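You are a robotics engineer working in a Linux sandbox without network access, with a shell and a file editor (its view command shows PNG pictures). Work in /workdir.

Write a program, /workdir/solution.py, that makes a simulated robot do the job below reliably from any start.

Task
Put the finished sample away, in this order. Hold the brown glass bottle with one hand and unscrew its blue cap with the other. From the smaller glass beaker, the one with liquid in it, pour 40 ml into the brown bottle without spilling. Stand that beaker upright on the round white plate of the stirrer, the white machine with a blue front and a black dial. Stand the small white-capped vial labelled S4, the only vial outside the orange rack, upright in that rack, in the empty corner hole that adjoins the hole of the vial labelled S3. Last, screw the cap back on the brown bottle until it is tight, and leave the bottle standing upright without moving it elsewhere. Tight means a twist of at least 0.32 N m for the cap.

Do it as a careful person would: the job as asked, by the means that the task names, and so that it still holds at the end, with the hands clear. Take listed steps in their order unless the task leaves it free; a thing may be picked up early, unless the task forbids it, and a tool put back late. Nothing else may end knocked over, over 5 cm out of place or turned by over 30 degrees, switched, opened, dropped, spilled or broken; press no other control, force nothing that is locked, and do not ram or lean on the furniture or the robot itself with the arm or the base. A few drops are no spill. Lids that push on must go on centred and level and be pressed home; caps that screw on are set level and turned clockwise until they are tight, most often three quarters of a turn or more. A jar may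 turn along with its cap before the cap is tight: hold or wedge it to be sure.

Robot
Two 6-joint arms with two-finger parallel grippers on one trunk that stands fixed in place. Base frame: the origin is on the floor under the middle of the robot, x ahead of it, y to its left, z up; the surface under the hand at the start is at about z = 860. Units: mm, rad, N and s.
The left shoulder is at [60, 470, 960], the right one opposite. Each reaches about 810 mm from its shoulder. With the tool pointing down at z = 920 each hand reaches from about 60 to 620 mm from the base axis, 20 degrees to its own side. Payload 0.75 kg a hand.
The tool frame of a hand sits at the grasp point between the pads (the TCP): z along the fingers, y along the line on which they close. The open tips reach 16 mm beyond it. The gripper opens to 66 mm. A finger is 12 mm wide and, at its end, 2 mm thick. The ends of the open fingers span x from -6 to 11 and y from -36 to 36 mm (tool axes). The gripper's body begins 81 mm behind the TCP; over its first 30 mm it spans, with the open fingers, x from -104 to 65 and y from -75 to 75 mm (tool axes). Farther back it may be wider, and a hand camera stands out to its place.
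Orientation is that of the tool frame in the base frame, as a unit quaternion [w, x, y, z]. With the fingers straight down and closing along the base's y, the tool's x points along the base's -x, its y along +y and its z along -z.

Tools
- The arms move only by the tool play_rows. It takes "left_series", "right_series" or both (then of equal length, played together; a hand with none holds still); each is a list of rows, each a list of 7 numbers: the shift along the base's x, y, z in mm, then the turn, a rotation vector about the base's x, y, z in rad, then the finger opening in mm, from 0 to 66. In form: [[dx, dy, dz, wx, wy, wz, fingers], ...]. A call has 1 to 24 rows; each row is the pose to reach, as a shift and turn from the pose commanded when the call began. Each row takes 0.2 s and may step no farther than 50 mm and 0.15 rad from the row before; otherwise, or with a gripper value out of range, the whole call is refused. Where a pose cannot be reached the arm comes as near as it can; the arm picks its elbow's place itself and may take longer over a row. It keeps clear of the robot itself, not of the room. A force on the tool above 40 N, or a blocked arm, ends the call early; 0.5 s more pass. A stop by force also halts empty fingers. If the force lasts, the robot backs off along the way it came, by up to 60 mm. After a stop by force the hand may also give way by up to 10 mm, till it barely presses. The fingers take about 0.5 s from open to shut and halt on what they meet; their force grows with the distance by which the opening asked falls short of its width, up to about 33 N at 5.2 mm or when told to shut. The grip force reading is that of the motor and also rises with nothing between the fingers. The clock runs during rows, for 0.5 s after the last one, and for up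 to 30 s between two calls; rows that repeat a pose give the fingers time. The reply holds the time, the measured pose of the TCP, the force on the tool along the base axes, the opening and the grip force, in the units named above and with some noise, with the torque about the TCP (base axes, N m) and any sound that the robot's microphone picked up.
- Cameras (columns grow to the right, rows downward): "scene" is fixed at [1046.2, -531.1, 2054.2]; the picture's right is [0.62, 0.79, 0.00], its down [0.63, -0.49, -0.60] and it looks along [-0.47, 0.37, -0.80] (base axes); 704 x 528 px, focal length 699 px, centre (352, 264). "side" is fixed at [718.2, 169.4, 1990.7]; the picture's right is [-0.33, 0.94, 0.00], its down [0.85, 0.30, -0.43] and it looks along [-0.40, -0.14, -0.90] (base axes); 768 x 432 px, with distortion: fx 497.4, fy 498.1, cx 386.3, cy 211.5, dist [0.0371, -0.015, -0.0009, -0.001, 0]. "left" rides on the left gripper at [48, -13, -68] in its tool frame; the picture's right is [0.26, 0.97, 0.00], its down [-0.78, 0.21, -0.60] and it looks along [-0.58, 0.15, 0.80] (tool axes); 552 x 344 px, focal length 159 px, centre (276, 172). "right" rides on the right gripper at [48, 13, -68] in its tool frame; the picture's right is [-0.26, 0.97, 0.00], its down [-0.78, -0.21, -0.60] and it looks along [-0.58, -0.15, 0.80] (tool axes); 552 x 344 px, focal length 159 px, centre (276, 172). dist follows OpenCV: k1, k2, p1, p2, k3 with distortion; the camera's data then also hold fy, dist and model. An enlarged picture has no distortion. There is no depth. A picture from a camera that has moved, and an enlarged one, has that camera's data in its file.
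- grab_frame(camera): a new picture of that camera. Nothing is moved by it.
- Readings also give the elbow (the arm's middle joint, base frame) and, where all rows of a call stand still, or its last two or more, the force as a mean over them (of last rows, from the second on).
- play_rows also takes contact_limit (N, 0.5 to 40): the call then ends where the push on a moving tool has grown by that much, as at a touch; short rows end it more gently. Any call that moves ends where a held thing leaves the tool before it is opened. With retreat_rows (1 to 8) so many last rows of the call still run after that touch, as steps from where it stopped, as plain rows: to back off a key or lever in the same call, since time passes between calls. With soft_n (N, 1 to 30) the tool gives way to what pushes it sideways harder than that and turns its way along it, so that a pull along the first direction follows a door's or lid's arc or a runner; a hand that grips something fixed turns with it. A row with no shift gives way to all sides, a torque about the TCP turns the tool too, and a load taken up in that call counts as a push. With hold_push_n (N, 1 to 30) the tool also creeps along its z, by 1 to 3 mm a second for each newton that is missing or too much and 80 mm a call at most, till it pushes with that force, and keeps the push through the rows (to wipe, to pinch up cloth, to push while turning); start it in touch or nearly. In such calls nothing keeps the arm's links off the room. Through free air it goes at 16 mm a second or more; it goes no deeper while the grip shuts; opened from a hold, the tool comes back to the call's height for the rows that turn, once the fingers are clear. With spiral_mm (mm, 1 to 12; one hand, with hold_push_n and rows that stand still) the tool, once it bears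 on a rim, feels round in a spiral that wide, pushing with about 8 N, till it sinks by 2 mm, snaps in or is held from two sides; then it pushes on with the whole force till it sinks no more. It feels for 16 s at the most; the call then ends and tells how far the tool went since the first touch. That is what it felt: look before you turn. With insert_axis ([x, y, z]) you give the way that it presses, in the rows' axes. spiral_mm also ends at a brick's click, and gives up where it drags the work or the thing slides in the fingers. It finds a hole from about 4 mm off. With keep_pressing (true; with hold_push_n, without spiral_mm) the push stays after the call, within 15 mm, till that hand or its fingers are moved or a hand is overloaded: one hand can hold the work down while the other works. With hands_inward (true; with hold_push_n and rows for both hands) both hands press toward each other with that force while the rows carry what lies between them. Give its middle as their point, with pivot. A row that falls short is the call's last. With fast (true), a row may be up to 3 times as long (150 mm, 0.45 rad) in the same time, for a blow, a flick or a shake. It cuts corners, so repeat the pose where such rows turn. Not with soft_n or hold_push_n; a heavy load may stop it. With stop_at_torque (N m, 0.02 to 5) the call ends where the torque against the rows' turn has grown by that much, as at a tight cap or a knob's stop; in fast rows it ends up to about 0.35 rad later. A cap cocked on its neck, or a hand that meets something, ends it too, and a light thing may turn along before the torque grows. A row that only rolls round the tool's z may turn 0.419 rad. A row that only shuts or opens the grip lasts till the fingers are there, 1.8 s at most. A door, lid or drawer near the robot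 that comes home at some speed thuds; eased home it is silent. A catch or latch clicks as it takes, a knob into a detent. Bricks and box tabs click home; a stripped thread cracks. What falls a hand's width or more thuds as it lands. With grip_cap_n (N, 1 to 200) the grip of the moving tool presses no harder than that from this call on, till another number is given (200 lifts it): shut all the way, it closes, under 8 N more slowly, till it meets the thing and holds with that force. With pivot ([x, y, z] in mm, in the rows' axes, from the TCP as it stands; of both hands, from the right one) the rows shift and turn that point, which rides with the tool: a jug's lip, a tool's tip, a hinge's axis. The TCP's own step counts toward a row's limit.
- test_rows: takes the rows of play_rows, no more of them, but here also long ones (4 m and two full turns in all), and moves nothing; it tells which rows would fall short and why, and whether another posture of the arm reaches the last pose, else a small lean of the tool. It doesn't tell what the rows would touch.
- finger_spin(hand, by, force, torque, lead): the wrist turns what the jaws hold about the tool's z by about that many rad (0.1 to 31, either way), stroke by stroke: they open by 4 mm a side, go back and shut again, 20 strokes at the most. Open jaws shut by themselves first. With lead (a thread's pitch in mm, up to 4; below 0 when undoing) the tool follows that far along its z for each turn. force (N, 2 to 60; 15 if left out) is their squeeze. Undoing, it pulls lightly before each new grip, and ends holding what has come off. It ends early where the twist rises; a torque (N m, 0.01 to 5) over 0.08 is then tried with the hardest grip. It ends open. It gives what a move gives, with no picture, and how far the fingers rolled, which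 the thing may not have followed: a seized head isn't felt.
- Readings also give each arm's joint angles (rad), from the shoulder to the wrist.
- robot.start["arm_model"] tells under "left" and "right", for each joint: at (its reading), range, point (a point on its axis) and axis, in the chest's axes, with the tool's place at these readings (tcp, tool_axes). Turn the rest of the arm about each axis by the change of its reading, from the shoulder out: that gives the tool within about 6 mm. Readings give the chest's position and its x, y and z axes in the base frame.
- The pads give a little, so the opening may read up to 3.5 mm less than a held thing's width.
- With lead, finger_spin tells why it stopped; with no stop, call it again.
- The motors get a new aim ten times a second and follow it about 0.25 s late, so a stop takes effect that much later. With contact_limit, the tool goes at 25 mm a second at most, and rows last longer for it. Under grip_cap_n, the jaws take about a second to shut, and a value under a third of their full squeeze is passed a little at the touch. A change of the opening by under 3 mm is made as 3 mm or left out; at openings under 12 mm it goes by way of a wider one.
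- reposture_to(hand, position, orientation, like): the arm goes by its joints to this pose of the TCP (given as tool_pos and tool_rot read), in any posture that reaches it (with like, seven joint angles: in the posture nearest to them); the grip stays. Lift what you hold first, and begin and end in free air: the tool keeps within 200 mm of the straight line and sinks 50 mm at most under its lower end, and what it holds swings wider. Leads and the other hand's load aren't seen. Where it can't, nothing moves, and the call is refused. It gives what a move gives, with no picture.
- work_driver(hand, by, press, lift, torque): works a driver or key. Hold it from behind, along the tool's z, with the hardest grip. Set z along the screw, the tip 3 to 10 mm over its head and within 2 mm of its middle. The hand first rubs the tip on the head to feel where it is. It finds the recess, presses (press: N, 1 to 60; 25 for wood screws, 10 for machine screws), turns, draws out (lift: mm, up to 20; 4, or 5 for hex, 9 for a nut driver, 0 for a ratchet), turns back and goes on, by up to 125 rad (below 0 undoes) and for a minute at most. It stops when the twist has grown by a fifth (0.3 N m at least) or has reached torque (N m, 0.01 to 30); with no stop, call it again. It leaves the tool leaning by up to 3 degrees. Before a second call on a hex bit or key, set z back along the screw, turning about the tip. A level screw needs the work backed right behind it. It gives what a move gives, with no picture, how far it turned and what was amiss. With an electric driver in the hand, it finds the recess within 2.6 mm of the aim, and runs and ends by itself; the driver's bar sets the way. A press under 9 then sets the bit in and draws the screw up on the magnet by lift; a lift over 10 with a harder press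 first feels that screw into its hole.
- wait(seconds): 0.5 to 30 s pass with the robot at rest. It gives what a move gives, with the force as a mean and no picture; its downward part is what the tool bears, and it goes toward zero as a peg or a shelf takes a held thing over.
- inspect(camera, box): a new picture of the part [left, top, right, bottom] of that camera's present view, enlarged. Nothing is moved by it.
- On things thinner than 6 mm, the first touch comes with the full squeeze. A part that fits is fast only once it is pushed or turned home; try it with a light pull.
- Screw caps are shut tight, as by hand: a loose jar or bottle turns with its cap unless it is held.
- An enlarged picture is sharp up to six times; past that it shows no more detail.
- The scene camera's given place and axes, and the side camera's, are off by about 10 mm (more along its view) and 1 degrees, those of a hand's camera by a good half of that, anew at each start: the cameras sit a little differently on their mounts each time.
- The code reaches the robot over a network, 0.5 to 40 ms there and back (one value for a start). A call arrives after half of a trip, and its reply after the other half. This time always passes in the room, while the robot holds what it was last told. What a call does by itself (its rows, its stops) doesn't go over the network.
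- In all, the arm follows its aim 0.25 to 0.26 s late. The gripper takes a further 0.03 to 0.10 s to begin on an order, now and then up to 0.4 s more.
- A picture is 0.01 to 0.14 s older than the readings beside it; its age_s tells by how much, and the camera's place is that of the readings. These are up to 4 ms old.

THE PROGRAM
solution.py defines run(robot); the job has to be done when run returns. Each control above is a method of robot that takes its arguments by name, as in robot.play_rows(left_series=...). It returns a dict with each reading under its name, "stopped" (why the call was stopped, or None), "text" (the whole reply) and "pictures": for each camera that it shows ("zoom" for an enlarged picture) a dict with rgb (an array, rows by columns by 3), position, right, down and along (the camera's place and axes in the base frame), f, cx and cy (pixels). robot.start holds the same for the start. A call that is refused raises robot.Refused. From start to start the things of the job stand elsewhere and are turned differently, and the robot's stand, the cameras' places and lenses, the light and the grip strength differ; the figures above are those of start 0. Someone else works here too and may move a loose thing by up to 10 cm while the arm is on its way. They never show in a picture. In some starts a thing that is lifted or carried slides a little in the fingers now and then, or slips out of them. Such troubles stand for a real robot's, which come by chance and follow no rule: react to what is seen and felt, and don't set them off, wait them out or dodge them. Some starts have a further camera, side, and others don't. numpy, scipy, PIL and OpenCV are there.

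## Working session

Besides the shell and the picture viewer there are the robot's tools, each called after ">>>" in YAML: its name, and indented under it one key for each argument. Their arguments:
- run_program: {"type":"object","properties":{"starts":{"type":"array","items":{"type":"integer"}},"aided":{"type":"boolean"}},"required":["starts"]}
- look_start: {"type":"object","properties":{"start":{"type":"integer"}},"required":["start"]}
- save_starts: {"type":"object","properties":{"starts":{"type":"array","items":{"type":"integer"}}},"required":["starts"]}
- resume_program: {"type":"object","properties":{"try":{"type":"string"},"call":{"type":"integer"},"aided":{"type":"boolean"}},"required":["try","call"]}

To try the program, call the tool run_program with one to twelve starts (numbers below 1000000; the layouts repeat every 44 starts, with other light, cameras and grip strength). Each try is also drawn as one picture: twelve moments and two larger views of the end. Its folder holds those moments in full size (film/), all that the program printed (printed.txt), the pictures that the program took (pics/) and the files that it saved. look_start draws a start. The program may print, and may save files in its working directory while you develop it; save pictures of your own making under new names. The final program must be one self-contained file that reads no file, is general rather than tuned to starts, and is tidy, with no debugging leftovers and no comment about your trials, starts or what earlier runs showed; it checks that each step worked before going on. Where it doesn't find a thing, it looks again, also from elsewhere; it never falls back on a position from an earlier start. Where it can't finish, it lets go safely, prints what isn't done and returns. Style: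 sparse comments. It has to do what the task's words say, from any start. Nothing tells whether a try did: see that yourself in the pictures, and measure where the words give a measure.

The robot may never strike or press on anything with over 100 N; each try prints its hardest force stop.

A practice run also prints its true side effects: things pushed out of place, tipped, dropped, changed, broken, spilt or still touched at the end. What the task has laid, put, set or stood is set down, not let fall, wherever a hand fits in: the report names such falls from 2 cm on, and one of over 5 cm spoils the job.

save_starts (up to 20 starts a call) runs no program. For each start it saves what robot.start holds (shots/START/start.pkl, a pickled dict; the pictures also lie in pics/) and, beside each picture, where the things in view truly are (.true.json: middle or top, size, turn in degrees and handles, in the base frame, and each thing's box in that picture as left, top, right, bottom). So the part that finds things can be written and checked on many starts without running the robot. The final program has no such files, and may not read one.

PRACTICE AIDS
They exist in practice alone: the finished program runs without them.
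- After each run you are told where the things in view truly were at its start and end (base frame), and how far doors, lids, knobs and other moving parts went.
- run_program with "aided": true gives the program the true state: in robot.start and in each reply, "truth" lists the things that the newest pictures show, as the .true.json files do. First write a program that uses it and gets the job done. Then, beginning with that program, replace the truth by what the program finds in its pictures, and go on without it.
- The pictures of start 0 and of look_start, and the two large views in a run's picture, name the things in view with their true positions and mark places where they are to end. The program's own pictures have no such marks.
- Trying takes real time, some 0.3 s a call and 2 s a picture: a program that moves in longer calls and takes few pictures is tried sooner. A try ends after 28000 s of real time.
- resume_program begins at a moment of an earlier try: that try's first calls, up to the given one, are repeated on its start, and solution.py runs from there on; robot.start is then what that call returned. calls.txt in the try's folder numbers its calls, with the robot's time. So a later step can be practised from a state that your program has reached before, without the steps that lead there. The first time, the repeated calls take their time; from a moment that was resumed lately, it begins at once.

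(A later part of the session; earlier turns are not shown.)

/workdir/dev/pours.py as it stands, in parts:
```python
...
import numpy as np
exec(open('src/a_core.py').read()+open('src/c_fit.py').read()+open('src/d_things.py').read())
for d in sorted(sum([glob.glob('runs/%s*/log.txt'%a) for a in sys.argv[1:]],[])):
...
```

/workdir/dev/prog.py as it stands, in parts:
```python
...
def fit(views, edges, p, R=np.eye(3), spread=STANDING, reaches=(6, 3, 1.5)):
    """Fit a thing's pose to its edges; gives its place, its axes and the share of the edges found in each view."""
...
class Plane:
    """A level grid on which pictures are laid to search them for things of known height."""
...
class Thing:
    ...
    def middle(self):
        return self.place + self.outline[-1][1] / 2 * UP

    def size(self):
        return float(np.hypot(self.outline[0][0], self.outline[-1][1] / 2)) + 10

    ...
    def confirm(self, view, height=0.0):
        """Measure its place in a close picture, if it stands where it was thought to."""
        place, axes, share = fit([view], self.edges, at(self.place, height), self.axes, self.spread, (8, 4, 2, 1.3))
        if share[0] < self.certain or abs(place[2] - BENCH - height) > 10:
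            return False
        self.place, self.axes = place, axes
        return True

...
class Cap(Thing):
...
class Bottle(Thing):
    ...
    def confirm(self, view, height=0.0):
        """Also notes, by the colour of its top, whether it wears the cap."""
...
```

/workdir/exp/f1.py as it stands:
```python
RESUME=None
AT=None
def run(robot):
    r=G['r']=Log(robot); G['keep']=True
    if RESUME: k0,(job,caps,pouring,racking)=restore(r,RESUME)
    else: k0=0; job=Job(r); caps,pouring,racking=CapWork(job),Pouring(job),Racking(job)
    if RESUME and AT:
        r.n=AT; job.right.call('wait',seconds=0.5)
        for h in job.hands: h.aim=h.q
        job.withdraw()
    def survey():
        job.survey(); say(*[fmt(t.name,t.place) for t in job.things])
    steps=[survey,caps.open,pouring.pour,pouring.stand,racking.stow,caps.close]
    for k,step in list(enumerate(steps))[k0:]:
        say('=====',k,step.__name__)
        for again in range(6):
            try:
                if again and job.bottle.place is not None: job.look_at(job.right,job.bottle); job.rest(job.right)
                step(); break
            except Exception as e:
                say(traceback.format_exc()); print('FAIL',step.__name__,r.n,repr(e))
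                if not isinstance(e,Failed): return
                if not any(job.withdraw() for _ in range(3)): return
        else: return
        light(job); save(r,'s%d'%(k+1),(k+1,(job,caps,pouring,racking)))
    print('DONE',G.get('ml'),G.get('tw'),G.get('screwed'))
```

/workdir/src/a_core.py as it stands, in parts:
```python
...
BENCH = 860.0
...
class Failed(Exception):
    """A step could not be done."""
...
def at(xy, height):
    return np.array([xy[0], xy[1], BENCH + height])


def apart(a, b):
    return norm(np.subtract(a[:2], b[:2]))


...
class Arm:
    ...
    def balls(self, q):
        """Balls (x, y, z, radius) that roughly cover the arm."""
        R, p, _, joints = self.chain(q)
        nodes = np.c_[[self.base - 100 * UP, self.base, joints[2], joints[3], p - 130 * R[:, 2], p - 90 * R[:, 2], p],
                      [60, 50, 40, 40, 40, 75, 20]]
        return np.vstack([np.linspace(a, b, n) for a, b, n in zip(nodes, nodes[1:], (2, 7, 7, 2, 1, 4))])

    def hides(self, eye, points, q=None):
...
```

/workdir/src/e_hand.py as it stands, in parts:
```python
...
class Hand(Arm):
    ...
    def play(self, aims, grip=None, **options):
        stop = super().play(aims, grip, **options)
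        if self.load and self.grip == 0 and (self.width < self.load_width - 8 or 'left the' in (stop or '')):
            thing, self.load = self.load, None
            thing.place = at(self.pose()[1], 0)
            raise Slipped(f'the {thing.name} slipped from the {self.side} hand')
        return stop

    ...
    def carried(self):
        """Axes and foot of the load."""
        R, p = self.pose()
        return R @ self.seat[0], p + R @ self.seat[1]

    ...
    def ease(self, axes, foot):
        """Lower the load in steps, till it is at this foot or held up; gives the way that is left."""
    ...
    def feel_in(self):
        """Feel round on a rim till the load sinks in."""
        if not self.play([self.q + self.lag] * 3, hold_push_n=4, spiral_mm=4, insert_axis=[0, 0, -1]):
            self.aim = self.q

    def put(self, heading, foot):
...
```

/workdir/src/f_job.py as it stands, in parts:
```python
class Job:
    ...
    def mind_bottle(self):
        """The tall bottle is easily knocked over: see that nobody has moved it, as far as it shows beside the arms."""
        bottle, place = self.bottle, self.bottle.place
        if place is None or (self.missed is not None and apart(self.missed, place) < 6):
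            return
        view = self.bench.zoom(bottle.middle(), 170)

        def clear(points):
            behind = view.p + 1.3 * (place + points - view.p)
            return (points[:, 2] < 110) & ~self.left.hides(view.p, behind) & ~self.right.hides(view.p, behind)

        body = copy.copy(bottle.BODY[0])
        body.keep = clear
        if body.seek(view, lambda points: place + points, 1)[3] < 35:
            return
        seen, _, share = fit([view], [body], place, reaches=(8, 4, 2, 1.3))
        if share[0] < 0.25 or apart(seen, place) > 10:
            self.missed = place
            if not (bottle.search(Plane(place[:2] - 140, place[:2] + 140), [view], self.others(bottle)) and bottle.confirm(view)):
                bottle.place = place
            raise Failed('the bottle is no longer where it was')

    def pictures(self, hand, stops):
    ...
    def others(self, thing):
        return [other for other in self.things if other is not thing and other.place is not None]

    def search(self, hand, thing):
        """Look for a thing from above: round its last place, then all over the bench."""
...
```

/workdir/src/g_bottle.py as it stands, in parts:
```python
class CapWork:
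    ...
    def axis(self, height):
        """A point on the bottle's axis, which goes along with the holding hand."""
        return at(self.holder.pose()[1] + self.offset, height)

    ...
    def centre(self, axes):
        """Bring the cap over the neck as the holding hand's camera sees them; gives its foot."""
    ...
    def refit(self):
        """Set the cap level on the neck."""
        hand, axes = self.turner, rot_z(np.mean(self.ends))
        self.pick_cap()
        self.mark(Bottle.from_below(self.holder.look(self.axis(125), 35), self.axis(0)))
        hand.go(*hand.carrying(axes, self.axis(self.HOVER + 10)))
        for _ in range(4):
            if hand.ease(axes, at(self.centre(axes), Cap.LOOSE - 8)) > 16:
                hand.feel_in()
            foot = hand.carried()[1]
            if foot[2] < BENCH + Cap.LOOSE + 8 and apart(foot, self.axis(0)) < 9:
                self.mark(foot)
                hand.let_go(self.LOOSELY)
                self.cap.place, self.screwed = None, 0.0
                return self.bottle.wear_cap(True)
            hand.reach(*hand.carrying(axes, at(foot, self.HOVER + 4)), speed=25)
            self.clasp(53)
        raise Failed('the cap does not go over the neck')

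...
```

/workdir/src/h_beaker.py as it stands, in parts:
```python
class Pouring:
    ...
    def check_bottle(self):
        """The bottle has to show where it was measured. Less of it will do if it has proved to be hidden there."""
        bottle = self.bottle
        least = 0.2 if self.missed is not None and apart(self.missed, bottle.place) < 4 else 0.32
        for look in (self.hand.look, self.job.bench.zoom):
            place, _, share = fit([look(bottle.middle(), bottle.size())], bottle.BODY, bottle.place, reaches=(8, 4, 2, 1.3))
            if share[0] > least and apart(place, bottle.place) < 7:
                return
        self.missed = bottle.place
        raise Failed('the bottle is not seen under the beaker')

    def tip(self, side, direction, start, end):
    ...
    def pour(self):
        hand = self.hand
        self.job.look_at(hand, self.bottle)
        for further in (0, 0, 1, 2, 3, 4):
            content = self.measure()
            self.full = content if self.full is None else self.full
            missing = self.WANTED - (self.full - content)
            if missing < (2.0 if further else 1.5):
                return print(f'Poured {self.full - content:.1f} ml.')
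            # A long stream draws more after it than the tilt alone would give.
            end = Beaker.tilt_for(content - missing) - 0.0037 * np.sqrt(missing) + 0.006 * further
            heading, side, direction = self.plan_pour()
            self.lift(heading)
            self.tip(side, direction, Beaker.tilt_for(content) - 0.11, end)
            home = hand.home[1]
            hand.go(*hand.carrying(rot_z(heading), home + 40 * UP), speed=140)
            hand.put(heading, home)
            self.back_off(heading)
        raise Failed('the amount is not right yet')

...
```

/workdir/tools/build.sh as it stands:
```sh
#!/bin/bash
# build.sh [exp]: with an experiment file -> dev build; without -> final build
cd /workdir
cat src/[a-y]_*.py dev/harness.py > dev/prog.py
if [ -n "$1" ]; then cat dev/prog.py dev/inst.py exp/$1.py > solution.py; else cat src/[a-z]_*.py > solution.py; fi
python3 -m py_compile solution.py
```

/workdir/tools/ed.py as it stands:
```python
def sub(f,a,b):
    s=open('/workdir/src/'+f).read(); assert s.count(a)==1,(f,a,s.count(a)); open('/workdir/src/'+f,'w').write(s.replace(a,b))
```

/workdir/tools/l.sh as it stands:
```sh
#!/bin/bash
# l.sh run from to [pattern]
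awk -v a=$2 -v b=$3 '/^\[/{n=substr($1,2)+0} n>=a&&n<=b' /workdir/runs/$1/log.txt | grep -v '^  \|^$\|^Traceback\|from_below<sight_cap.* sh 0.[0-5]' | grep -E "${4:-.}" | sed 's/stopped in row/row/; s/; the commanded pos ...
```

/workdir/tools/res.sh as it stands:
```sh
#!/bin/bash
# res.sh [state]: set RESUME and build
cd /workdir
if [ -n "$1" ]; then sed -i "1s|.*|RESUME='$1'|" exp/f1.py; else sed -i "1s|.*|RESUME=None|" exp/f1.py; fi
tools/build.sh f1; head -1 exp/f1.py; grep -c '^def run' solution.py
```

View /workdir/v/a.png

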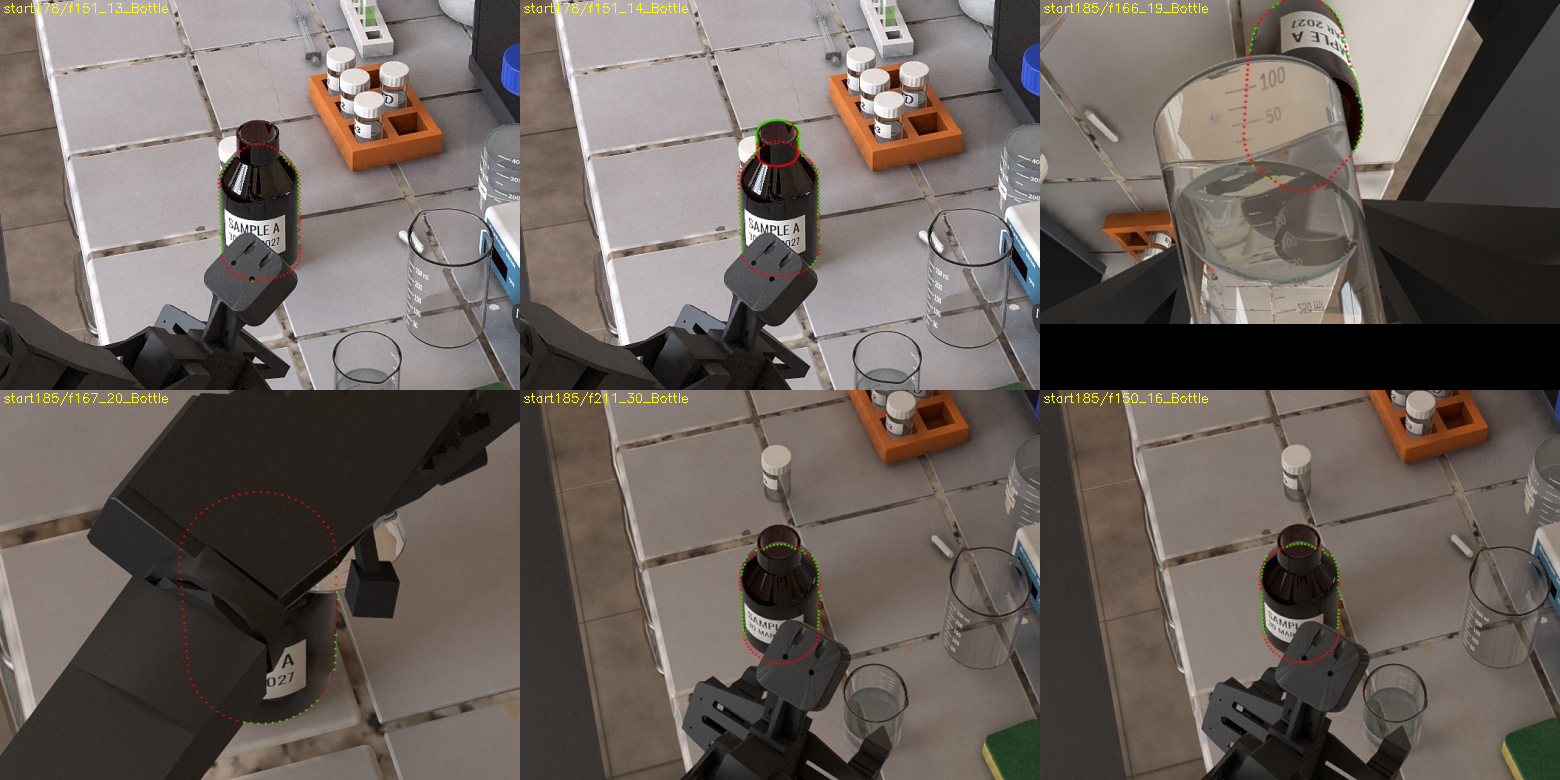

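```bash
cd /workdir && PYTHONPATH=tools python3 - <<'E'
from ed import sub
sub('a_core.py','''        return np.vstack([np.linspace(a, b, n) for a, b, n in zip(nodes, nodes[1:], (2, 7, 7, 2, 1, 4))])
''','''        camera = np.r_[p + R @ [75, 0, -75], 45]
        return np.vstack([np.linspace(a, b, n) for a, b, n in zip(nodes, nodes[1:], (2, 7, 7, 2, 1, 4))] + [camera])
''')
sub('f_job.py','''        if share[0] < 0.25 or apart(seen, place) > 10:
            self.missed = place
            if not (bottle.search(Plane(place[:2] - 140, place[:2] + 140), [view], self.others(bottle)) and bottle.confirm(view)):
                bottle.place = place
            raise Failed('the bottle is no longer where it was')
''','''        if share[0] > 0.25 and apart(seen, place) < 10:
            return
        found = copy.copy(bottle)
        if found.search(Plane(place[:2] - 140, place[:2] + 140), [view], self.others(bottle)) and found.confirm(view):
            if apart(found.place, place) < 10:
                return
            bottle.place = found.place
        self.missed = place
        raise Failed('the bottle is no longer where it was')
''')
sub('h_beaker.py','''        bottle = self.bottle
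        least = 0.2 if self.missed is not None and apart(self.missed, bottle.place) < 4 else 0.32
        for look in (self.hand.look, self.job.bench.zoom):
            place, _, share = fit([look(bottle.middle(), bottle.size())], bottle.BODY, bottle.place, reaches=(8, 4, 2, 1.3))
            if share[0] > least and apart(place, bottle.place) < 7:
                return
''','''        bottle = self.bottle
        shown = 0.12 if self.missed is not None and apart(self.missed, bottle.place) < 4 else 0.0
        for look in (self.hand.look, self.job.bench.zoom):
            place, _, share = fit([look(bottle.middle(), bottle.size())], bottle.BODY, bottle.place, reaches=(8, 4, 2, 1.3))
            if apart(place, bottle.place) < 7:
                shown += max(0, share[0] - 0.12)
            if shown > 0.2:
                return
''')
sub('h_beaker.py','0.0037 * np.sqrt','0.0046 * np.sqrt')
sub('e_hand.py','''        """Feel round on a rim till the load sinks in."""
        if not self.play([self.q + self.lag] * 3, hold_push_n=4, spiral_mm=4, insert_axis=[0, 0, -1]):
            self.aim = self.q
''','''        """Feel round on a rim; tells whether that ended before its time ran out."""
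        return bool(self.play([self.q + self.lag] * 3, hold_push_n=4, spiral_mm=4, insert_axis=[0, 0, -1]))
''')
sub('g_bottle.py','''            if hand.ease(axes, at(self.centre(axes), Cap.LOOSE - 8)) > 16:
                hand.feel_in()
            foot = hand.carried()[1]
            if foot[2] < BENCH + Cap.LOOSE + 8 and apart(foot, self.axis(0)) < 9:
''','''            foot = at(self.centre(axes), Cap.LOOSE - 8)
            # Sticking joints can pass for the rim, but seldom twice.
            sunk = any(hand.ease(axes, foot) < 16 for _ in range(2)) or hand.feel_in()
            foot = hand.carried()[1]
            if sunk and foot[2] < BENCH + Cap.LOOSE + 8 and apart(foot, self.axis(0)) < 9:
''')
E
tools/res.sh; grep '=====' runs/057_start182/log.txt runs/057_start176/log.txt runs/056_start37/log.txt; grep -h 'check_bottle' runs/0[45]*/log.txt | grep fit | awk '$7<0.33' | cut -c1-140
```

```text
RESUME=None
1
runs/057_start182/log.txt:[0 t0] ===== 0 survey
runs/057_start182/log.txt:[54 t100] ===== 1 open
runs/057_start182/log.txt:[158 t351] ===== 2 pour
runs/057_start182/log.txt:[286 t549] ===== 3 stand
runs/057_start182/log.txt:[340 t627] ===== 4 stow
runs/057_start182/log.txt:[402 t719] ===== 5 close
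runs/057_start176/log.txt:[0 t0] ===== 0 survey
runs/057_start176/log.txt:[53 t98] ===== 1 open
runs/057_start176/log.txt:[129 t263] ===== 2 pour
runs/057_start176/log.txt:[262 t480] ===== 3 stand
runs/056_start37/log.txt:[0 t0] ===== 0 survey
runs/056_start37/log.txt:[54 t101] ===== 1 open
runs/056_start37/log.txt:[133 t280] ===== 2 pour
runs/056_start37/log.txt:[200 t373] ===== 3 stand
runs/056_start37/log.txt:[254 t451] ===== 4 stow
runs/056_start37/log.txt:[313 t535] ===== 5 close
[149 t302] fit Bottle check_bottle<tip<g sh 0.09 [ 306.8 -110.3    0.1] moved [-1.7 -2.8 -0.3] tilt0.0 err [ 2.8 46.7 -0.9]
[150 t302] fit Bottle check_bottle<tip<g sh 0.08 [ 310.3 -112.7    0.3] moved [ 1.8 -5.2 -0. ] tilt0.0 err [ 6.3 44.3 -0.7]
[157 t313] fit Bottle check_bottle<tip<g sh 0.32 [ 346.6 -152.7   -0.6] moved [-0.2 -0.2  0.5] tilt0.0 err [ 4.6  4.3 -0.6]
[201 t386] fit Bottle check_bottle<tip<g sh 0.32 [ 346.4 -152.8   -0.6] moved [-0.5 -0.3  0.5] tilt0.0 err [ 4.4  4.2 -0.6]
[182 t342] fit Bottle check_bottle<tip<g sh 0.10 [ 307.9 -209.6    1.1] moved [-3.2 -3.3 -0.3] tilt0.0 err [  8.9 -20.6   1.1]
[183 t342] fit Bottle check_bottle<tip<g sh 0.14 [ 317.7 -208.6    1.3] moved [ 6.6 -2.3 -0. ] tilt0.0 err [ 18.7 -19.6   1.3]
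[147 t305] fit Bottle check_bottle<tip<g sh 0.12 [ 431.9 -114.7    1.7] moved [5.5 4.2 0.1] tilt0.0 err [63.9 51.3  1.7]
[148 t305] fit Bottle check_bottle<tip<g sh 0.14 [ 429.5 -130.2    1.7] moved [  3.1 -11.3   0.1] tilt0.0 err [61.5 35.8  1.7]
[156 t317] fit Bottle check_bottle<tip<g sh 0.01 [361.1 -93.1   0.2] moved [ 8.7 -2.5  0.1] tilt0.0 err [104.1  51.9  32.2]
[157 t317] fit Bottle check_bottle<tip<g sh 0.02 [355.  -93.6   0.2] moved [ 2.7 -2.9  0. ] tilt0.0 err [101.   57.4  33.2]
[163 t344] fit Bottle check_bottle<tip<g sh 0.25 [401.  -65.2   1.1] moved [-0.8 -0.1  0.1] tilt0.0 err [8.  0.8 1.1]
[213 t433] fit Bottle check_bottle<tip<g sh 0.26 [401.3 -65.4   0.9] moved [-0.5 -0.3 -0.2] tilt0.0 err [8.3 0.6 0.9]
[221 t412] fit Bottle check_bottle<tip<g sh 0.26 [ 333.7 -191.5   -0. ] moved [ 0.8  0.6 -0. ] tilt0.0 err [-4.3 -0.5 -0. ]
[183 t350] fit Bottle check_bottle<tip<g sh 0.24 [404.3 -86.8  -0.3] moved [ 0.9  2.  -0.2] tilt0.0 err [ 0.3 -0.8 -0.3]
[166 t323] fit Bottle check_bottle<tip<g sh 0.27 [363.7 -51.9  -0.9] moved [ 0.   0.6 -0.5] tilt0.0 err [ 0.7 -0.9 -0.9]
[167 t323] fit Bottle check_bottle<tip<g sh 0.22 [363.4 -51.3  -0.3] moved [-0.3  1.2  0. ] tilt0.0 err [ 0.4 -0.3 -0.3]
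[225 t412] fit Bottle check_bottle<tip<g sh 0.27 [363.5 -52.7  -0.9] moved [ 0.  -0.7 -0.6] tilt0.0 err [ 0.5 -1.7 -0.9]
```

```bash
cd /workdir && tools/res.sh 057_start182/s5
```

```text
RESUME='057_start182/s5'
1
```

>>> resume_program:
  try: "057_start182"
  call: 402
  aided: true

```text
start 182: the program ran to its end; ended at 951 s after 120 calls; force stops 0; side effects: none; picture: runs/058_start182/film.png
truly, at the start (base frame, mm): lab bottle middle [439.0, -91.0, 928.0], turned -41.0 degrees; small beaker middle [441.0, -309.0, 896.0], turned -90.0 degrees; stirrer plate top [700.0, -220.0, 930.0], turned -90.0 degrees; sample vial middle [400.0, 0.0, 888.0], turned -90.0 degrees; vial rack back third hole top [583.0, 34.0, 864.0], turned -87.0 degrees; cap middle [439.0, -91.0, 989.0], turned -41.0 degrees; fluorescence detector zero key middle [601.0, 540.0, 992.0], slid to -0.0 (shut 0.0, open 1.0); fluorescence detector ex key middle [600.0, 560.0, 999.0], slid to -0.0 (shut 0.0, open 1.0); fluorescence detector read key middle [601.0, 540.0, 961.0], slid to -0.0 (shut 0.0, open 1.0); vial cap middle [400.0, 0.0, 914.0], turned -90.0 degrees; fluorescence detector ok key middle [600.0, 568.0, 953.0], slid to -0.0 (shut 0.0, open 1.0); medium beaker middle [535.0, -210.0, 907.0], turned -70.0 degrees; cell lid middle [694.0, 411.0, 1059.0], turned to -0.0 degrees (shut 0.0, open 120.0); bottle cap middle [650.0, -95.0, 1023.0], turned -90.0 degrees; glass syringe middle [537.0, 274.0, 865.0], turned 86.0 degrees; sponge middle [525.0, -350.0, 873.0]
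truly, at the end (base frame, mm): lab bottle middle [437.0, -93.0, 928.0], turned -42.0 degrees; small beaker middle [698.0, -217.0, 966.0], turned -91.0 degrees; stirrer plate top [700.0, -220.0, 930.0], turned -90.0 degrees; sample vial middle [585.0, 34.0, 892.0], turned -76.0 degrees; vial rack back third hole top [583.0, 34.0, 864.0], turned -87.0 degrees; measuring cylinder middle [540.0, -540.0, 985.0], turned -90.0 degrees; fluorescence detector zero key middle [601.0, 540.0, 992.0], slid to -0.0 (shut 0.0, open 1.0); fluorescence detector ex key middle [600.0, 560.0, 999.0], slid to -0.0 (shut 0.0, open 1.0); fluorescence detector read key middle [601.0, 540.0, 961.0], slid to -0.0 (shut 0.0, open 1.0); sponge middle [525.0, -350.0, 873.0]; fluorescence detector ok key middle [600.0, 568.0, 953.0], slid to -0.0 (shut 0.0, open 1.0); mixer cup middle [630.0, -430.0, 951.0], slid to -0.0 (shut 0.0, open 4.0); cell lid middle [694.0, 411.0, 1059.0], turned to -0.0 degrees (shut 0.0, open 120.0); cap middle [437.0, -93.0, 989.0], turned -62.0 degrees; glass syringe middle [537.0, 274.0, 865.0], turned 86.0 degrees; medium beaker middle [535.0, -210.0, 907.0], turned -70.0 degrees
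truly, parts that move: fluorescence detector zero key slides from 0 (shut) to 1 (open) mm: -0 at the start, -0 to -0 on the way, -0 at the end; fluorescence detector ex key slides from 0 (shut) to 1 (open) mm: -0 at the start, -0 to -0 on the way, -0 at the end; fluorescence detector read key slides from 0 (shut) to 1 (open) mm: -0 at the start, -0 to -0 on the way, -0 at the end; fluorescence detector ok key slides from 0 (shut) to 1 (open) mm: -0 at the start, -0 to -0 on the way, -0 at the end; cell lid turns from 0 (shut) to 120 (open) degrees: -0 at the start, -0 to -0 on the way, -0 at the end; stirrer dial turns from 0 (shut) to 180 (open) degrees: 0 at the start, 0 to 0 on the way, 0 at the end; mixer cup slides from 0 (shut) to 4 (open) mm: -0 at the start, -0 to -0 on the way, -0 at the end; spare eject button slides from 0 (shut) to 2 (open) mm: -0 at the start, -0 to -0 on the way, -0 at the end
DONE None 0.82 7.6
```

```bash
cd /workdir && tools/res.sh 057_start176/s3
```

```text
RESUME='057_start176/s3'
1
```

>>> resume_program:
  try: "057_start176"
  call: 262
  aided: true

```text
start 176: the program ran to its end; ended at 913 s after 282 calls; force stops 0; side effects: none; picture: runs/059_start176/film.png
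truly, at the start (base frame, mm): lab bottle middle [338.0, -192.0, 928.0], turned -178.0 degrees; small beaker middle [437.0, -277.0, 896.0], turned 143.0 degrees; stirrer plate top [700.0, -220.0, 930.0], turned -90.0 degrees; sample vial middle [400.0, 0.0, 888.0], turned -90.0 degrees; vial rack back third hole top [583.0, 34.0, 864.0], turned -87.0 degrees; cap middle [338.0, -192.0, 989.0], turned -178.0 degrees; fluorescence detector zero key middle [601.0, 541.0, 992.0], slid to -0.0 (shut 0.0, open 1.0); fluorescence detector read key middle [601.0, 541.0, 961.0], slid to -0.0 (shut 0.0, open 1.0); fluorescence detector ok key middle [600.0, 569.0, 953.0], slid to -0.0 (shut 0.0, open 1.0); vial cap middle [400.0, 0.0, 914.0], turned -90.0 degrees; medium beaker middle [535.0, -210.0, 907.0], turned -70.0 degrees; cell lid middle [694.0, 411.0, 1059.0], turned to -0.0 degrees (shut 0.0, open 120.0); bottle cap middle [650.0, -95.0, 1023.0], turned -90.0 degrees; glass syringe middle [537.0, 274.0, 865.0], turned 86.0 degrees; sponge middle [525.0, -350.0, 873.0]; stirrer dial middle [586.0, -259.0, 894.0], turned to 0.0 degrees (shut 0.0, open 180.0)
truly, at the end (base frame, mm): lab bottle middle [339.0, -188.0, 928.0], turned -174.0 degrees; small beaker middle [701.0, -220.0, 966.0], turned 133.0 degrees; stirrer plate top [700.0, -220.0, 930.0], turned -90.0 degrees; sample vial middle [584.0, 33.0, 892.0], turned -76.0 degrees; vial rack back third hole top [583.0, 34.0, 864.0], turned -87.0 degrees; cap middle [339.0, -188.0, 989.0], turned 82.0 degrees; measuring cylinder middle [540.0, -540.0, 985.0], turned -90.0 degrees; fluorescence detector zero key middle [601.0, 541.0, 992.0], slid to -0.0 (shut 0.0, open 1.0); sponge middle [525.0, -350.0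, 873.0]; fluorescence detector read key middle [601.0, 541.0, 961.0], slid to -0.0 (shut 0.0, open 1.0); mixer cup middle [630.0, -430.0, 951.0], slid to -0.0 (shut 0.0, open 4.0); fluorescence detector ok key middle [600.0, 569.0, 953.0], slid to -0.0 (shut 0.0, open 1.0); cell lid middle [694.0, 411.0, 1059.0], turned to -0.0 degrees (shut 0.0, open 120.0); medium beaker middle [535.0, -210.0, 907.0], turned -70.0 degrees; vortex mixer middle [630.0, -430.0, 899.0], turned -95.0 degrees; glass syringe middle [537.0, 274.0, 865.0], turned 86.0 degrees
truly, parts that move: fluorescence detector zero key slides from 0 (shut) to 1 (open) mm: -0 at the start, -0 to -0 on the way, -0 at the end; fluorescence detector read key slides from 0 (shut) to 1 (open) mm: -0 at the start, -0 to -0 on the way, -0 at the end; fluorescence detector ok key slides from 0 (shut) to 1 (open) mm: -0 at the start, -0 to -0 on the way, -0 at the end; cell lid turns from 0 (shut) to 120 (open) degrees: -0 at the start, -0 to -0 on the way, -0 at the end; stirrer dial turns from 0 (shut) to 180 (open) degrees: 0 at the start, 0 to 0 on the way, 0 at the end; mixer cup slides from 0 (shut) to 4 (open) mm: -0 at the start, -0 to -0 on the way, -0 at the end; spare eject button slides from 0 (shut) to 2 (open) mm: -0 at the start, -0 to -0 on the way, -0 at the end; syringe plunger slides from 0 (shut) to 60 (open) mm: -0 at the start, -0 to -0 on the way, -0 at the end
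FAIL stand 286 Failed('the small beaker has slid in the fingers')
searched brown bottle 449
DONE None 0.99 8.8
```

```bash
cd /workdir && W=200 tools/l.sh 059_start176 428 460 | grep -v ' mind ' | cut -c1-190; grep 'ease refit' runs/058*/log.txt; tools/res.sh
```

```text
[431 t731] ===== 5 close
[433 t734] fit Bottle confirm<confirm<g sh 0.58 [333.1 -192. 0.2] moved [-0.1 0.3 0.2] tilt0.0 err [-4.9 -1. 0.2]
[433 t734] Bottle.confirm True False blue -20.47
[435 t737] fit Cap confirm<inspect<look_at sh 1.00 [324.2 -458.8 -2.6] moved [1. 0.9 -2.6] tilt0.0 err [-3.8 1.2 -2.6]
[441 t748] fit Bottle confirm<confirm<g sh 0.76 [333.5 -192.5 -0.5] moved [0.5 -0.4 -0.5] tilt0.0 err [-4.5 -1.5 -0.5]
[441 t748] Bottle.confirm True False blue -25.55
[446 t752] fit Bottle confirm<confirm<g sh 0.38 [338.4 -196.1 1.5] moved [4.9 -3.6 1.5] tilt0.0 err [0.4 -5.1 1.5]
[446 t752] Bottle.confirm False False blue -28.82
[449 t756] Job.search brown bottle [333. -191.5 860. ]
[452 t758] fit Bottle confirm<confirm<g sh 0.41 [338.8 -196.5 1.7] moved [5.7 -5.1 1.7] tilt0.0 err [0.8 -5.5 1.7]
[452 t758] Bottle.confirm True False blue -32.04
[457 t767] shut left brown bottle 57.90 [335.3 -190.2 102.9]
[458 t768] hold left 1.57 -0.55 2.15 w 57.60
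RESUME=None
1
```

>>> run_program:
  starts: [188,189,190,191,192,193,194,195,196,197,198,199]
  aided: true

```text
start 188: the program ran to its end; ended at 723 s after 426 calls; force stops 0; side effects: none; picture: runs/060_start188/film.png
truly, at the start (base frame, mm): lab bottle middle [349.0, -109.0, 928.0], turned 161.0 degrees; small beaker middle [377.0, -206.0, 896.0], turned 101.0 degrees; stirrer plate top [700.0, -120.0, 930.0], turned -90.0 degrees; sample vial middle [400.0, 100.0, 888.0], turned -90.0 degrees; vial rack back third hole top [583.0, 134.0, 864.0], turned -87.0 degrees; measuring cylinder middle [540.0, -440.0, 985.0], turned -90.0 degrees; jar lid middle [535.0, -620.0, 929.0], turned -100.0 degrees; weighing dish middle [538.0, -535.0, 871.0], turned -90.0 degrees; fluorescence detector zero key middle [601.0, 641.0, 992.0], slid to -0.0 (shut 0.0, open 1.0); salt jar middle [535.0, -620.0, 896.0], turned -100.0 degrees; glass syringe middle [537.0, 374.0, 865.0], turned 86.0 degrees; cap middle [349.0, -109.0, 989.0], turned 161.0 degrees; fluorescence detector read key middle [601.0, 641.0, 961.0], slid to -0.0 (shut 0.0, open 1.0); cell lid middle [694.0, 511.0, 1059.0], turned to -0.0 degrees (shut 0.0, open 120.0); bottle cap middle [560.0, -735.0, 983.0], turned -80.0 degrees; mixer cup middle [630.0, -330.0, 951.0], slid to -0.0 (shut 0.0, open 4.0)
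truly, at the end (base frame, mm): lab bottle middle [295.0, -50.0, 928.0], turned 160.0 degrees; small beaker middle [701.0, -120.0, 966.0], turned 87.0 degrees; stirrer plate top [700.0, -120.0, 930.0], turned -90.0 degrees; sample vial middle [585.0, 132.0, 892.0], turned -75.0 degrees; vial rack back third hole top [583.0, 134.0, 864.0], turned -87.0 degrees; measuring cylinder middle [540.0, -440.0, 985.0], turned -90.0 degrees; jar lid middle [535.0, -620.0, 929.0], turned -100.0 degrees; glass syringe middle [537.0, 374.0, 865.0], turned 86.0 degrees; weighing dish middle [538.0, -535.0, 871.0], turned -90.0 degrees; syringe plunger middle [531.0, 296.0, 865.0], slid to -0.0 (shut 0.0, open 60.0); vial cap middle [537.0, 216.0, 918.0], turned -100.0 degrees; fluorescence detector zero key middle [601.0, 641.0, 992.0], slid to -0.0 (shut 0.0, open 1.0); salt jar middle [535.0, -620.0, 896.0], turned -100.0 degrees; sealed reference cell middle [608.0, 389.0, 891.0], turned -94.0 degrees; mixer cup middle [630.0, -330.0, 951.0], slid to -0.0 (shut 0.0, open 4.0); sealed reference cell middle [606.0, 363.0, 891.0], turned -94.0 degrees
truly, parts that move: fluorescence detector zero key slides from 0 (shut) to 1 (open) mm: -0 at the start, -0 to -0 on the way, -0 at the end; fluorescence detector read key slides from 0 (shut) to 1 (open) mm: -0 at the start, -0 to -0 on the way, -0 at the end; cell lid turns from 0 (shut) to 120 (open) degrees: -0 at the start, -0 to -0 on the way, -0 at the end; mixer cup slides from 0 (shut) to 4 (open) mm: -0 at the start, -0 to -0 on the way, -0 at the end; fluorescence detector ok key slides from 0 (shut) to 1 (open) mm: -0 at the start, -0 to -0 on the way, -0 at the end; stirrer dial turns from 0 (shut) to 180 (open) degrees: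 0 at the start, 0 to 0 on the way, 0 at the end; spare eject button slides from 0 (shut) to 2 (open) mm: -0 at the start, -0 to -0 on the way, -0 at the end; syringe plunger slides from 0 (shut) to 60 (open) mm: -0 at the start, -0 to -0 on the way, -0 at the end
searched brown bottle 137
Poured 39.7 ml.
DONE [58.8, 19.1] 1.24 7.5

start 189: the program ran to its end; ended at 980 s after 515 calls; force stops 11, the hardest at 40 N; side effects: none; picture: runs/060_start189/film.png
truly, at the start (base frame, mm): lab bottle middle [439.0, 2.0, 928.0], turned -6.0 degrees; small beaker middle [418.0, -193.0, 896.0], turned 119.0 degrees; stirrer plate top [700.0, -120.0, 930.0], turned -90.0 degrees; sample vial middle [400.0, 100.0, 888.0], turned -90.0 degrees; vial rack back third hole top [583.0, 134.0, 864.0], turned -87.0 degrees; measuring cylinder middle [540.0, -440.0, 985.0], turned -90.0 degrees; jar lid middle [535.0, -620.0, 929.0], turned -100.0 degrees; weighing dish middle [538.0, -535.0, 871.0], turned -90.0 degrees; fluorescence detector zero key middle [601.0, 641.0, 992.0], slid to -0.0 (shut 0.0, open 1.0); salt jar middle [535.0, -620.0, 896.0], turned -100.0 degrees; glass syringe middle [537.0, 374.0, 865.0], turned 86.0 degrees; fluorescence detector read key middle [601.0, 641.0, 961.0], slid to -0.0 (shut 0.0, open 1.0); cell lid middle [694.0, 511.0, 1059.0], turned to -0.0 degrees (shut 0.0, open 120.0); bottle cap middle [560.0, -735.0, 983.0], turned -80.0 degrees; syringe plunger middle [531.0, 296.0, 865.0], slid to -0.0 (shut 0.0, open 60.0); sealed reference cell middle [608.0, 389.0, 891.0], turned -94.0 degrees
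truly, at the end (base frame, mm): lab bottle middle [437.0, -1.0, 928.0], turned -4.0 degrees; small beaker middle [699.0, -120.0, 966.0], turned 101.0 degrees; stirrer plate top [700.0, -120.0, 930.0], turned -90.0 degrees; sample vial middle [584.0, 134.0, 892.0], turned -75.0 degrees; vial rack back third hole top [583.0, 134.0, 864.0], turned -87.0 degrees; measuring cylinder middle [540.0, -440.0, 985.0], turned -90.0 degrees; jar lid middle [535.0, -620.0, 929.0], turned -100.0 degrees; glass syringe middle [537.0, 374.0, 865.0], turned 86.0 degrees; weighing dish middle [538.0, -535.0, 871.0], turned -90.0 degrees; syringe plunger middle [531.0, 296.0, 865.0], slid to -0.0 (shut 0.0, open 60.0); fluorescence detector zero key middle [601.0, 641.0, 992.0], slid to -0.0 (shut 0.0, open 1.0); vial cap middle [537.0, 216.0, 918.0], turned -100.0 degrees; sealed reference cell middle [608.0, 389.0, 891.0], turned -94.0 degrees; mixer cup middle [630.0, -330.0, 951.0], slid to -0.0 (shut 0.0, open 4.0); salt jar middle [535.0, -620.0, 896.0], turned -100.0 degrees; sealed reference cell middle [606.0, 363.0, 891.0], turned -94.0 degrees
truly, parts that move: fluorescence detector zero key slides from 0 (shut) to 1 (open) mm: -0 at the start, -0 to -0 on the way, -0 at the end; fluorescence detector read key slides from 0 (shut) to 1 (open) mm: -0 at the start, -0 to -0 on the way, -0 at the end; cell lid turns from 0 (shut) to 120 (open) degrees: -0 at the start, -0 to -0 on the way, -0 at the end; syringe plunger slides from 0 (shut) to 60 (open) mm: -0 at the start, -0 to -0 on the way, -0 at the end; mixer cup slides from 0 (shut) to 4 (open) mm: -0 at the start, -0 to -0 on the way, -0 at the end; fluorescence detector ok key slides from 0 (shut) to 1 (open) mm: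 -0 at the start, -0 to -0 on the way, -0 at the end; stirrer dial turns from 0 (shut) to 180 (open) degrees: 0 at the start, 0 to 0 on the way, 0 at the end; spare eject button slides from 0 (shut) to 2 (open) mm: -0 at the start, -0 to -0 on the way, -0 at the end
FAIL pour 166 Failed('the bottle is no longer where it was')
Poured 39.7 ml.
DONE [56.9, 19.0, 17.2] 0.91 7.6

start 190: the program ran to its end; ended at 878 s after 471 calls; force stops 0; side effects: none; picture: runs/060_start190/film.png
truly, at the start (base frame, mm): lab bottle middle [358.0, 28.0, 928.0], turned -110.0 degrees; small beaker middle [430.0, -183.0, 896.0], turned -81.0 degrees; stirrer plate top [700.0, -120.0, 930.0], turned -90.0 degrees; sample vial middle [400.0, 100.0, 888.0], turned -90.0 degrees; vial rack back third hole top [583.0, 134.0, 864.0], turned -87.0 degrees; cap middle [358.0, 28.0, 989.0], turned -110.0 degrees; measuring cylinder middle [540.0, -440.0, 985.0], turned -90.0 degrees; vial cap middle [400.0, 100.0, 914.0], turned -90.0 degrees; jar lid middle [535.0, -620.0, 929.0], turned -100.0 degrees; weighing dish middle [538.0, -535.0, 871.0], turned -90.0 degrees; salt jar middle [535.0, -620.0, 896.0], turned -100.0 degrees; vial cap middle [541.0, 132.0, 918.0], turned -84.0 degrees; vial cap middle [539.0, 174.0, 918.0], turned -92.0 degrees; vial cap middle [537.0, 216.0, 918.0], turned -100.0 degrees; bottle cap middle [560.0, -735.0, 983.0], turned -80.0 degrees; mixer cup middle [630.0, -330.0, 951.0], slid to -0.0 (shut 0.0, open 4.0)
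truly, at the end (base frame, mm): lab bottle middle [357.0, 25.0, 928.0], turned -107.0 degrees; small beaker middle [697.0, -119.0, 966.0], turned -89.0 degrees; stirrer plate top [700.0, -120.0, 930.0], turned -90.0 degrees; sample vial middle [583.0, 132.0, 892.0], turned -47.0 degrees; vial rack back third hole top [583.0, 134.0, 864.0], turned -87.0 degrees; measuring cylinder middle [540.0, -440.0, 985.0], turned -90.0 degrees; jar lid middle [535.0, -620.0, 929.0], turned -100.0 degrees; glass syringe middle [537.0, 374.0, 865.0], turned 86.0 degrees; weighing dish middle [538.0, -535.0, 871.0], turned -90.0 degrees; syringe plunger middle [531.0, 296.0, 865.0], slid to -0.0 (shut 0.0, open 60.0); mixer cup middle [630.0, -330.0, 951.0], slid to -0.0 (shut 0.0, open 4.0); vial cap middle [537.0, 216.0, 918.0], turned -100.0 degrees; fluorescence detector zero key middle [601.0, 641.0, 992.0], slid to -0.0 (shut 0.0, open 1.0); salt jar middle [535.0, -620.0, 896.0], turned -100.0 degrees; sponge middle [525.0, -250.0, 873.0]; sealed reference cell middle [608.0, 389.0, 891.0], turned -94.0 degrees
truly, parts that move: mixer cup slides from 0 (shut) to 4 (open) mm: -0 at the start, -0 to -0 on the way, -0 at the end; fluorescence detector zero key slides from 0 (shut) to 1 (open) mm: -0 at the start, -0 to -0 on the way, -0 at the end; cell lid turns from 0 (shut) to 120 (open) degrees: -0 at the start, -0 to -0 on the way, -0 at the end; tare key slides from 0 (shut) to 2 (open) mm: -0 at the start, -0 to -0 on the way, -0 at the end; fluorescence detector ok key slides from 0 (shut) to 1 (open) mm: -0 at the start, -0 to -0 on the way, -0 at the end; stirrer dial turns from 0 (shut) to 180 (open) degrees: 0 at the start, 0 to 0 on the way, 0 at the end; spare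 eject button slides from 0 (shut) to 2 (open) mm: -0 at the start, -0 to -0 on the way, -0 at the end; syringe plunger slides from 0 (shut) to 60 (open) mm: -0 at the start, -0 to -0 on the way, -0 at the end
Poured 40.9 ml.
DONE [56.5, 15.5] 0.95 8.7

start 191: the program ran to its end; ended at 738 s after 427 calls; force stops 0; side effects: none; picture: runs/060_start191/film.png
truly, at the start (base frame, mm): lab bottle middle [361.0, -63.0, 928.0], turned -158.0 degrees; small beaker middle [419.0, -216.0, 896.0], turned 146.0 degrees; stirrer plate top [700.0, -120.0, 930.0], turned -90.0 degrees; sample vial middle [400.0, 100.0, 888.0], turned -90.0 degrees; vial rack back third hole top [583.0, 134.0, 864.0], turned -87.0 degrees; cap middle [361.0, -63.0, 989.0], turned -158.0 degrees; fluorescence detector zero key middle [601.0, 641.0, 992.0], slid to -0.0 (shut 0.0, open 1.0); fluorescence detector ex key middle [600.0, 660.0, 999.0], slid to -0.0 (shut 0.0, open 1.0); glass syringe middle [537.0, 374.0, 865.0], turned 86.0 degrees; medium beaker middle [535.0, -110.0, 907.0], turned -70.0 degrees; fluorescence detector em key middle [600.0, 660.0, 984.0], slid to -0.0 (shut 0.0, open 1.0); fluorescence detector digit three key middle [600.0, 677.0, 999.0], slid to -0.0 (shut 0.0, open 1.0); fluorescence detector read key middle [601.0, 641.0, 961.0], slid to -0.0 (shut 0.0, open 1.0); fluorescence detector ce key middle [600.0, 660.0, 968.0], slid to -0.0 (shut 0.0, open 1.0); fluorescence detector digit six key middle [600.0, 677.0, 984.0], slid to -0.0 (shut 0.0, open 1.0); sponge middle [525.0, -250.0, 873.0]
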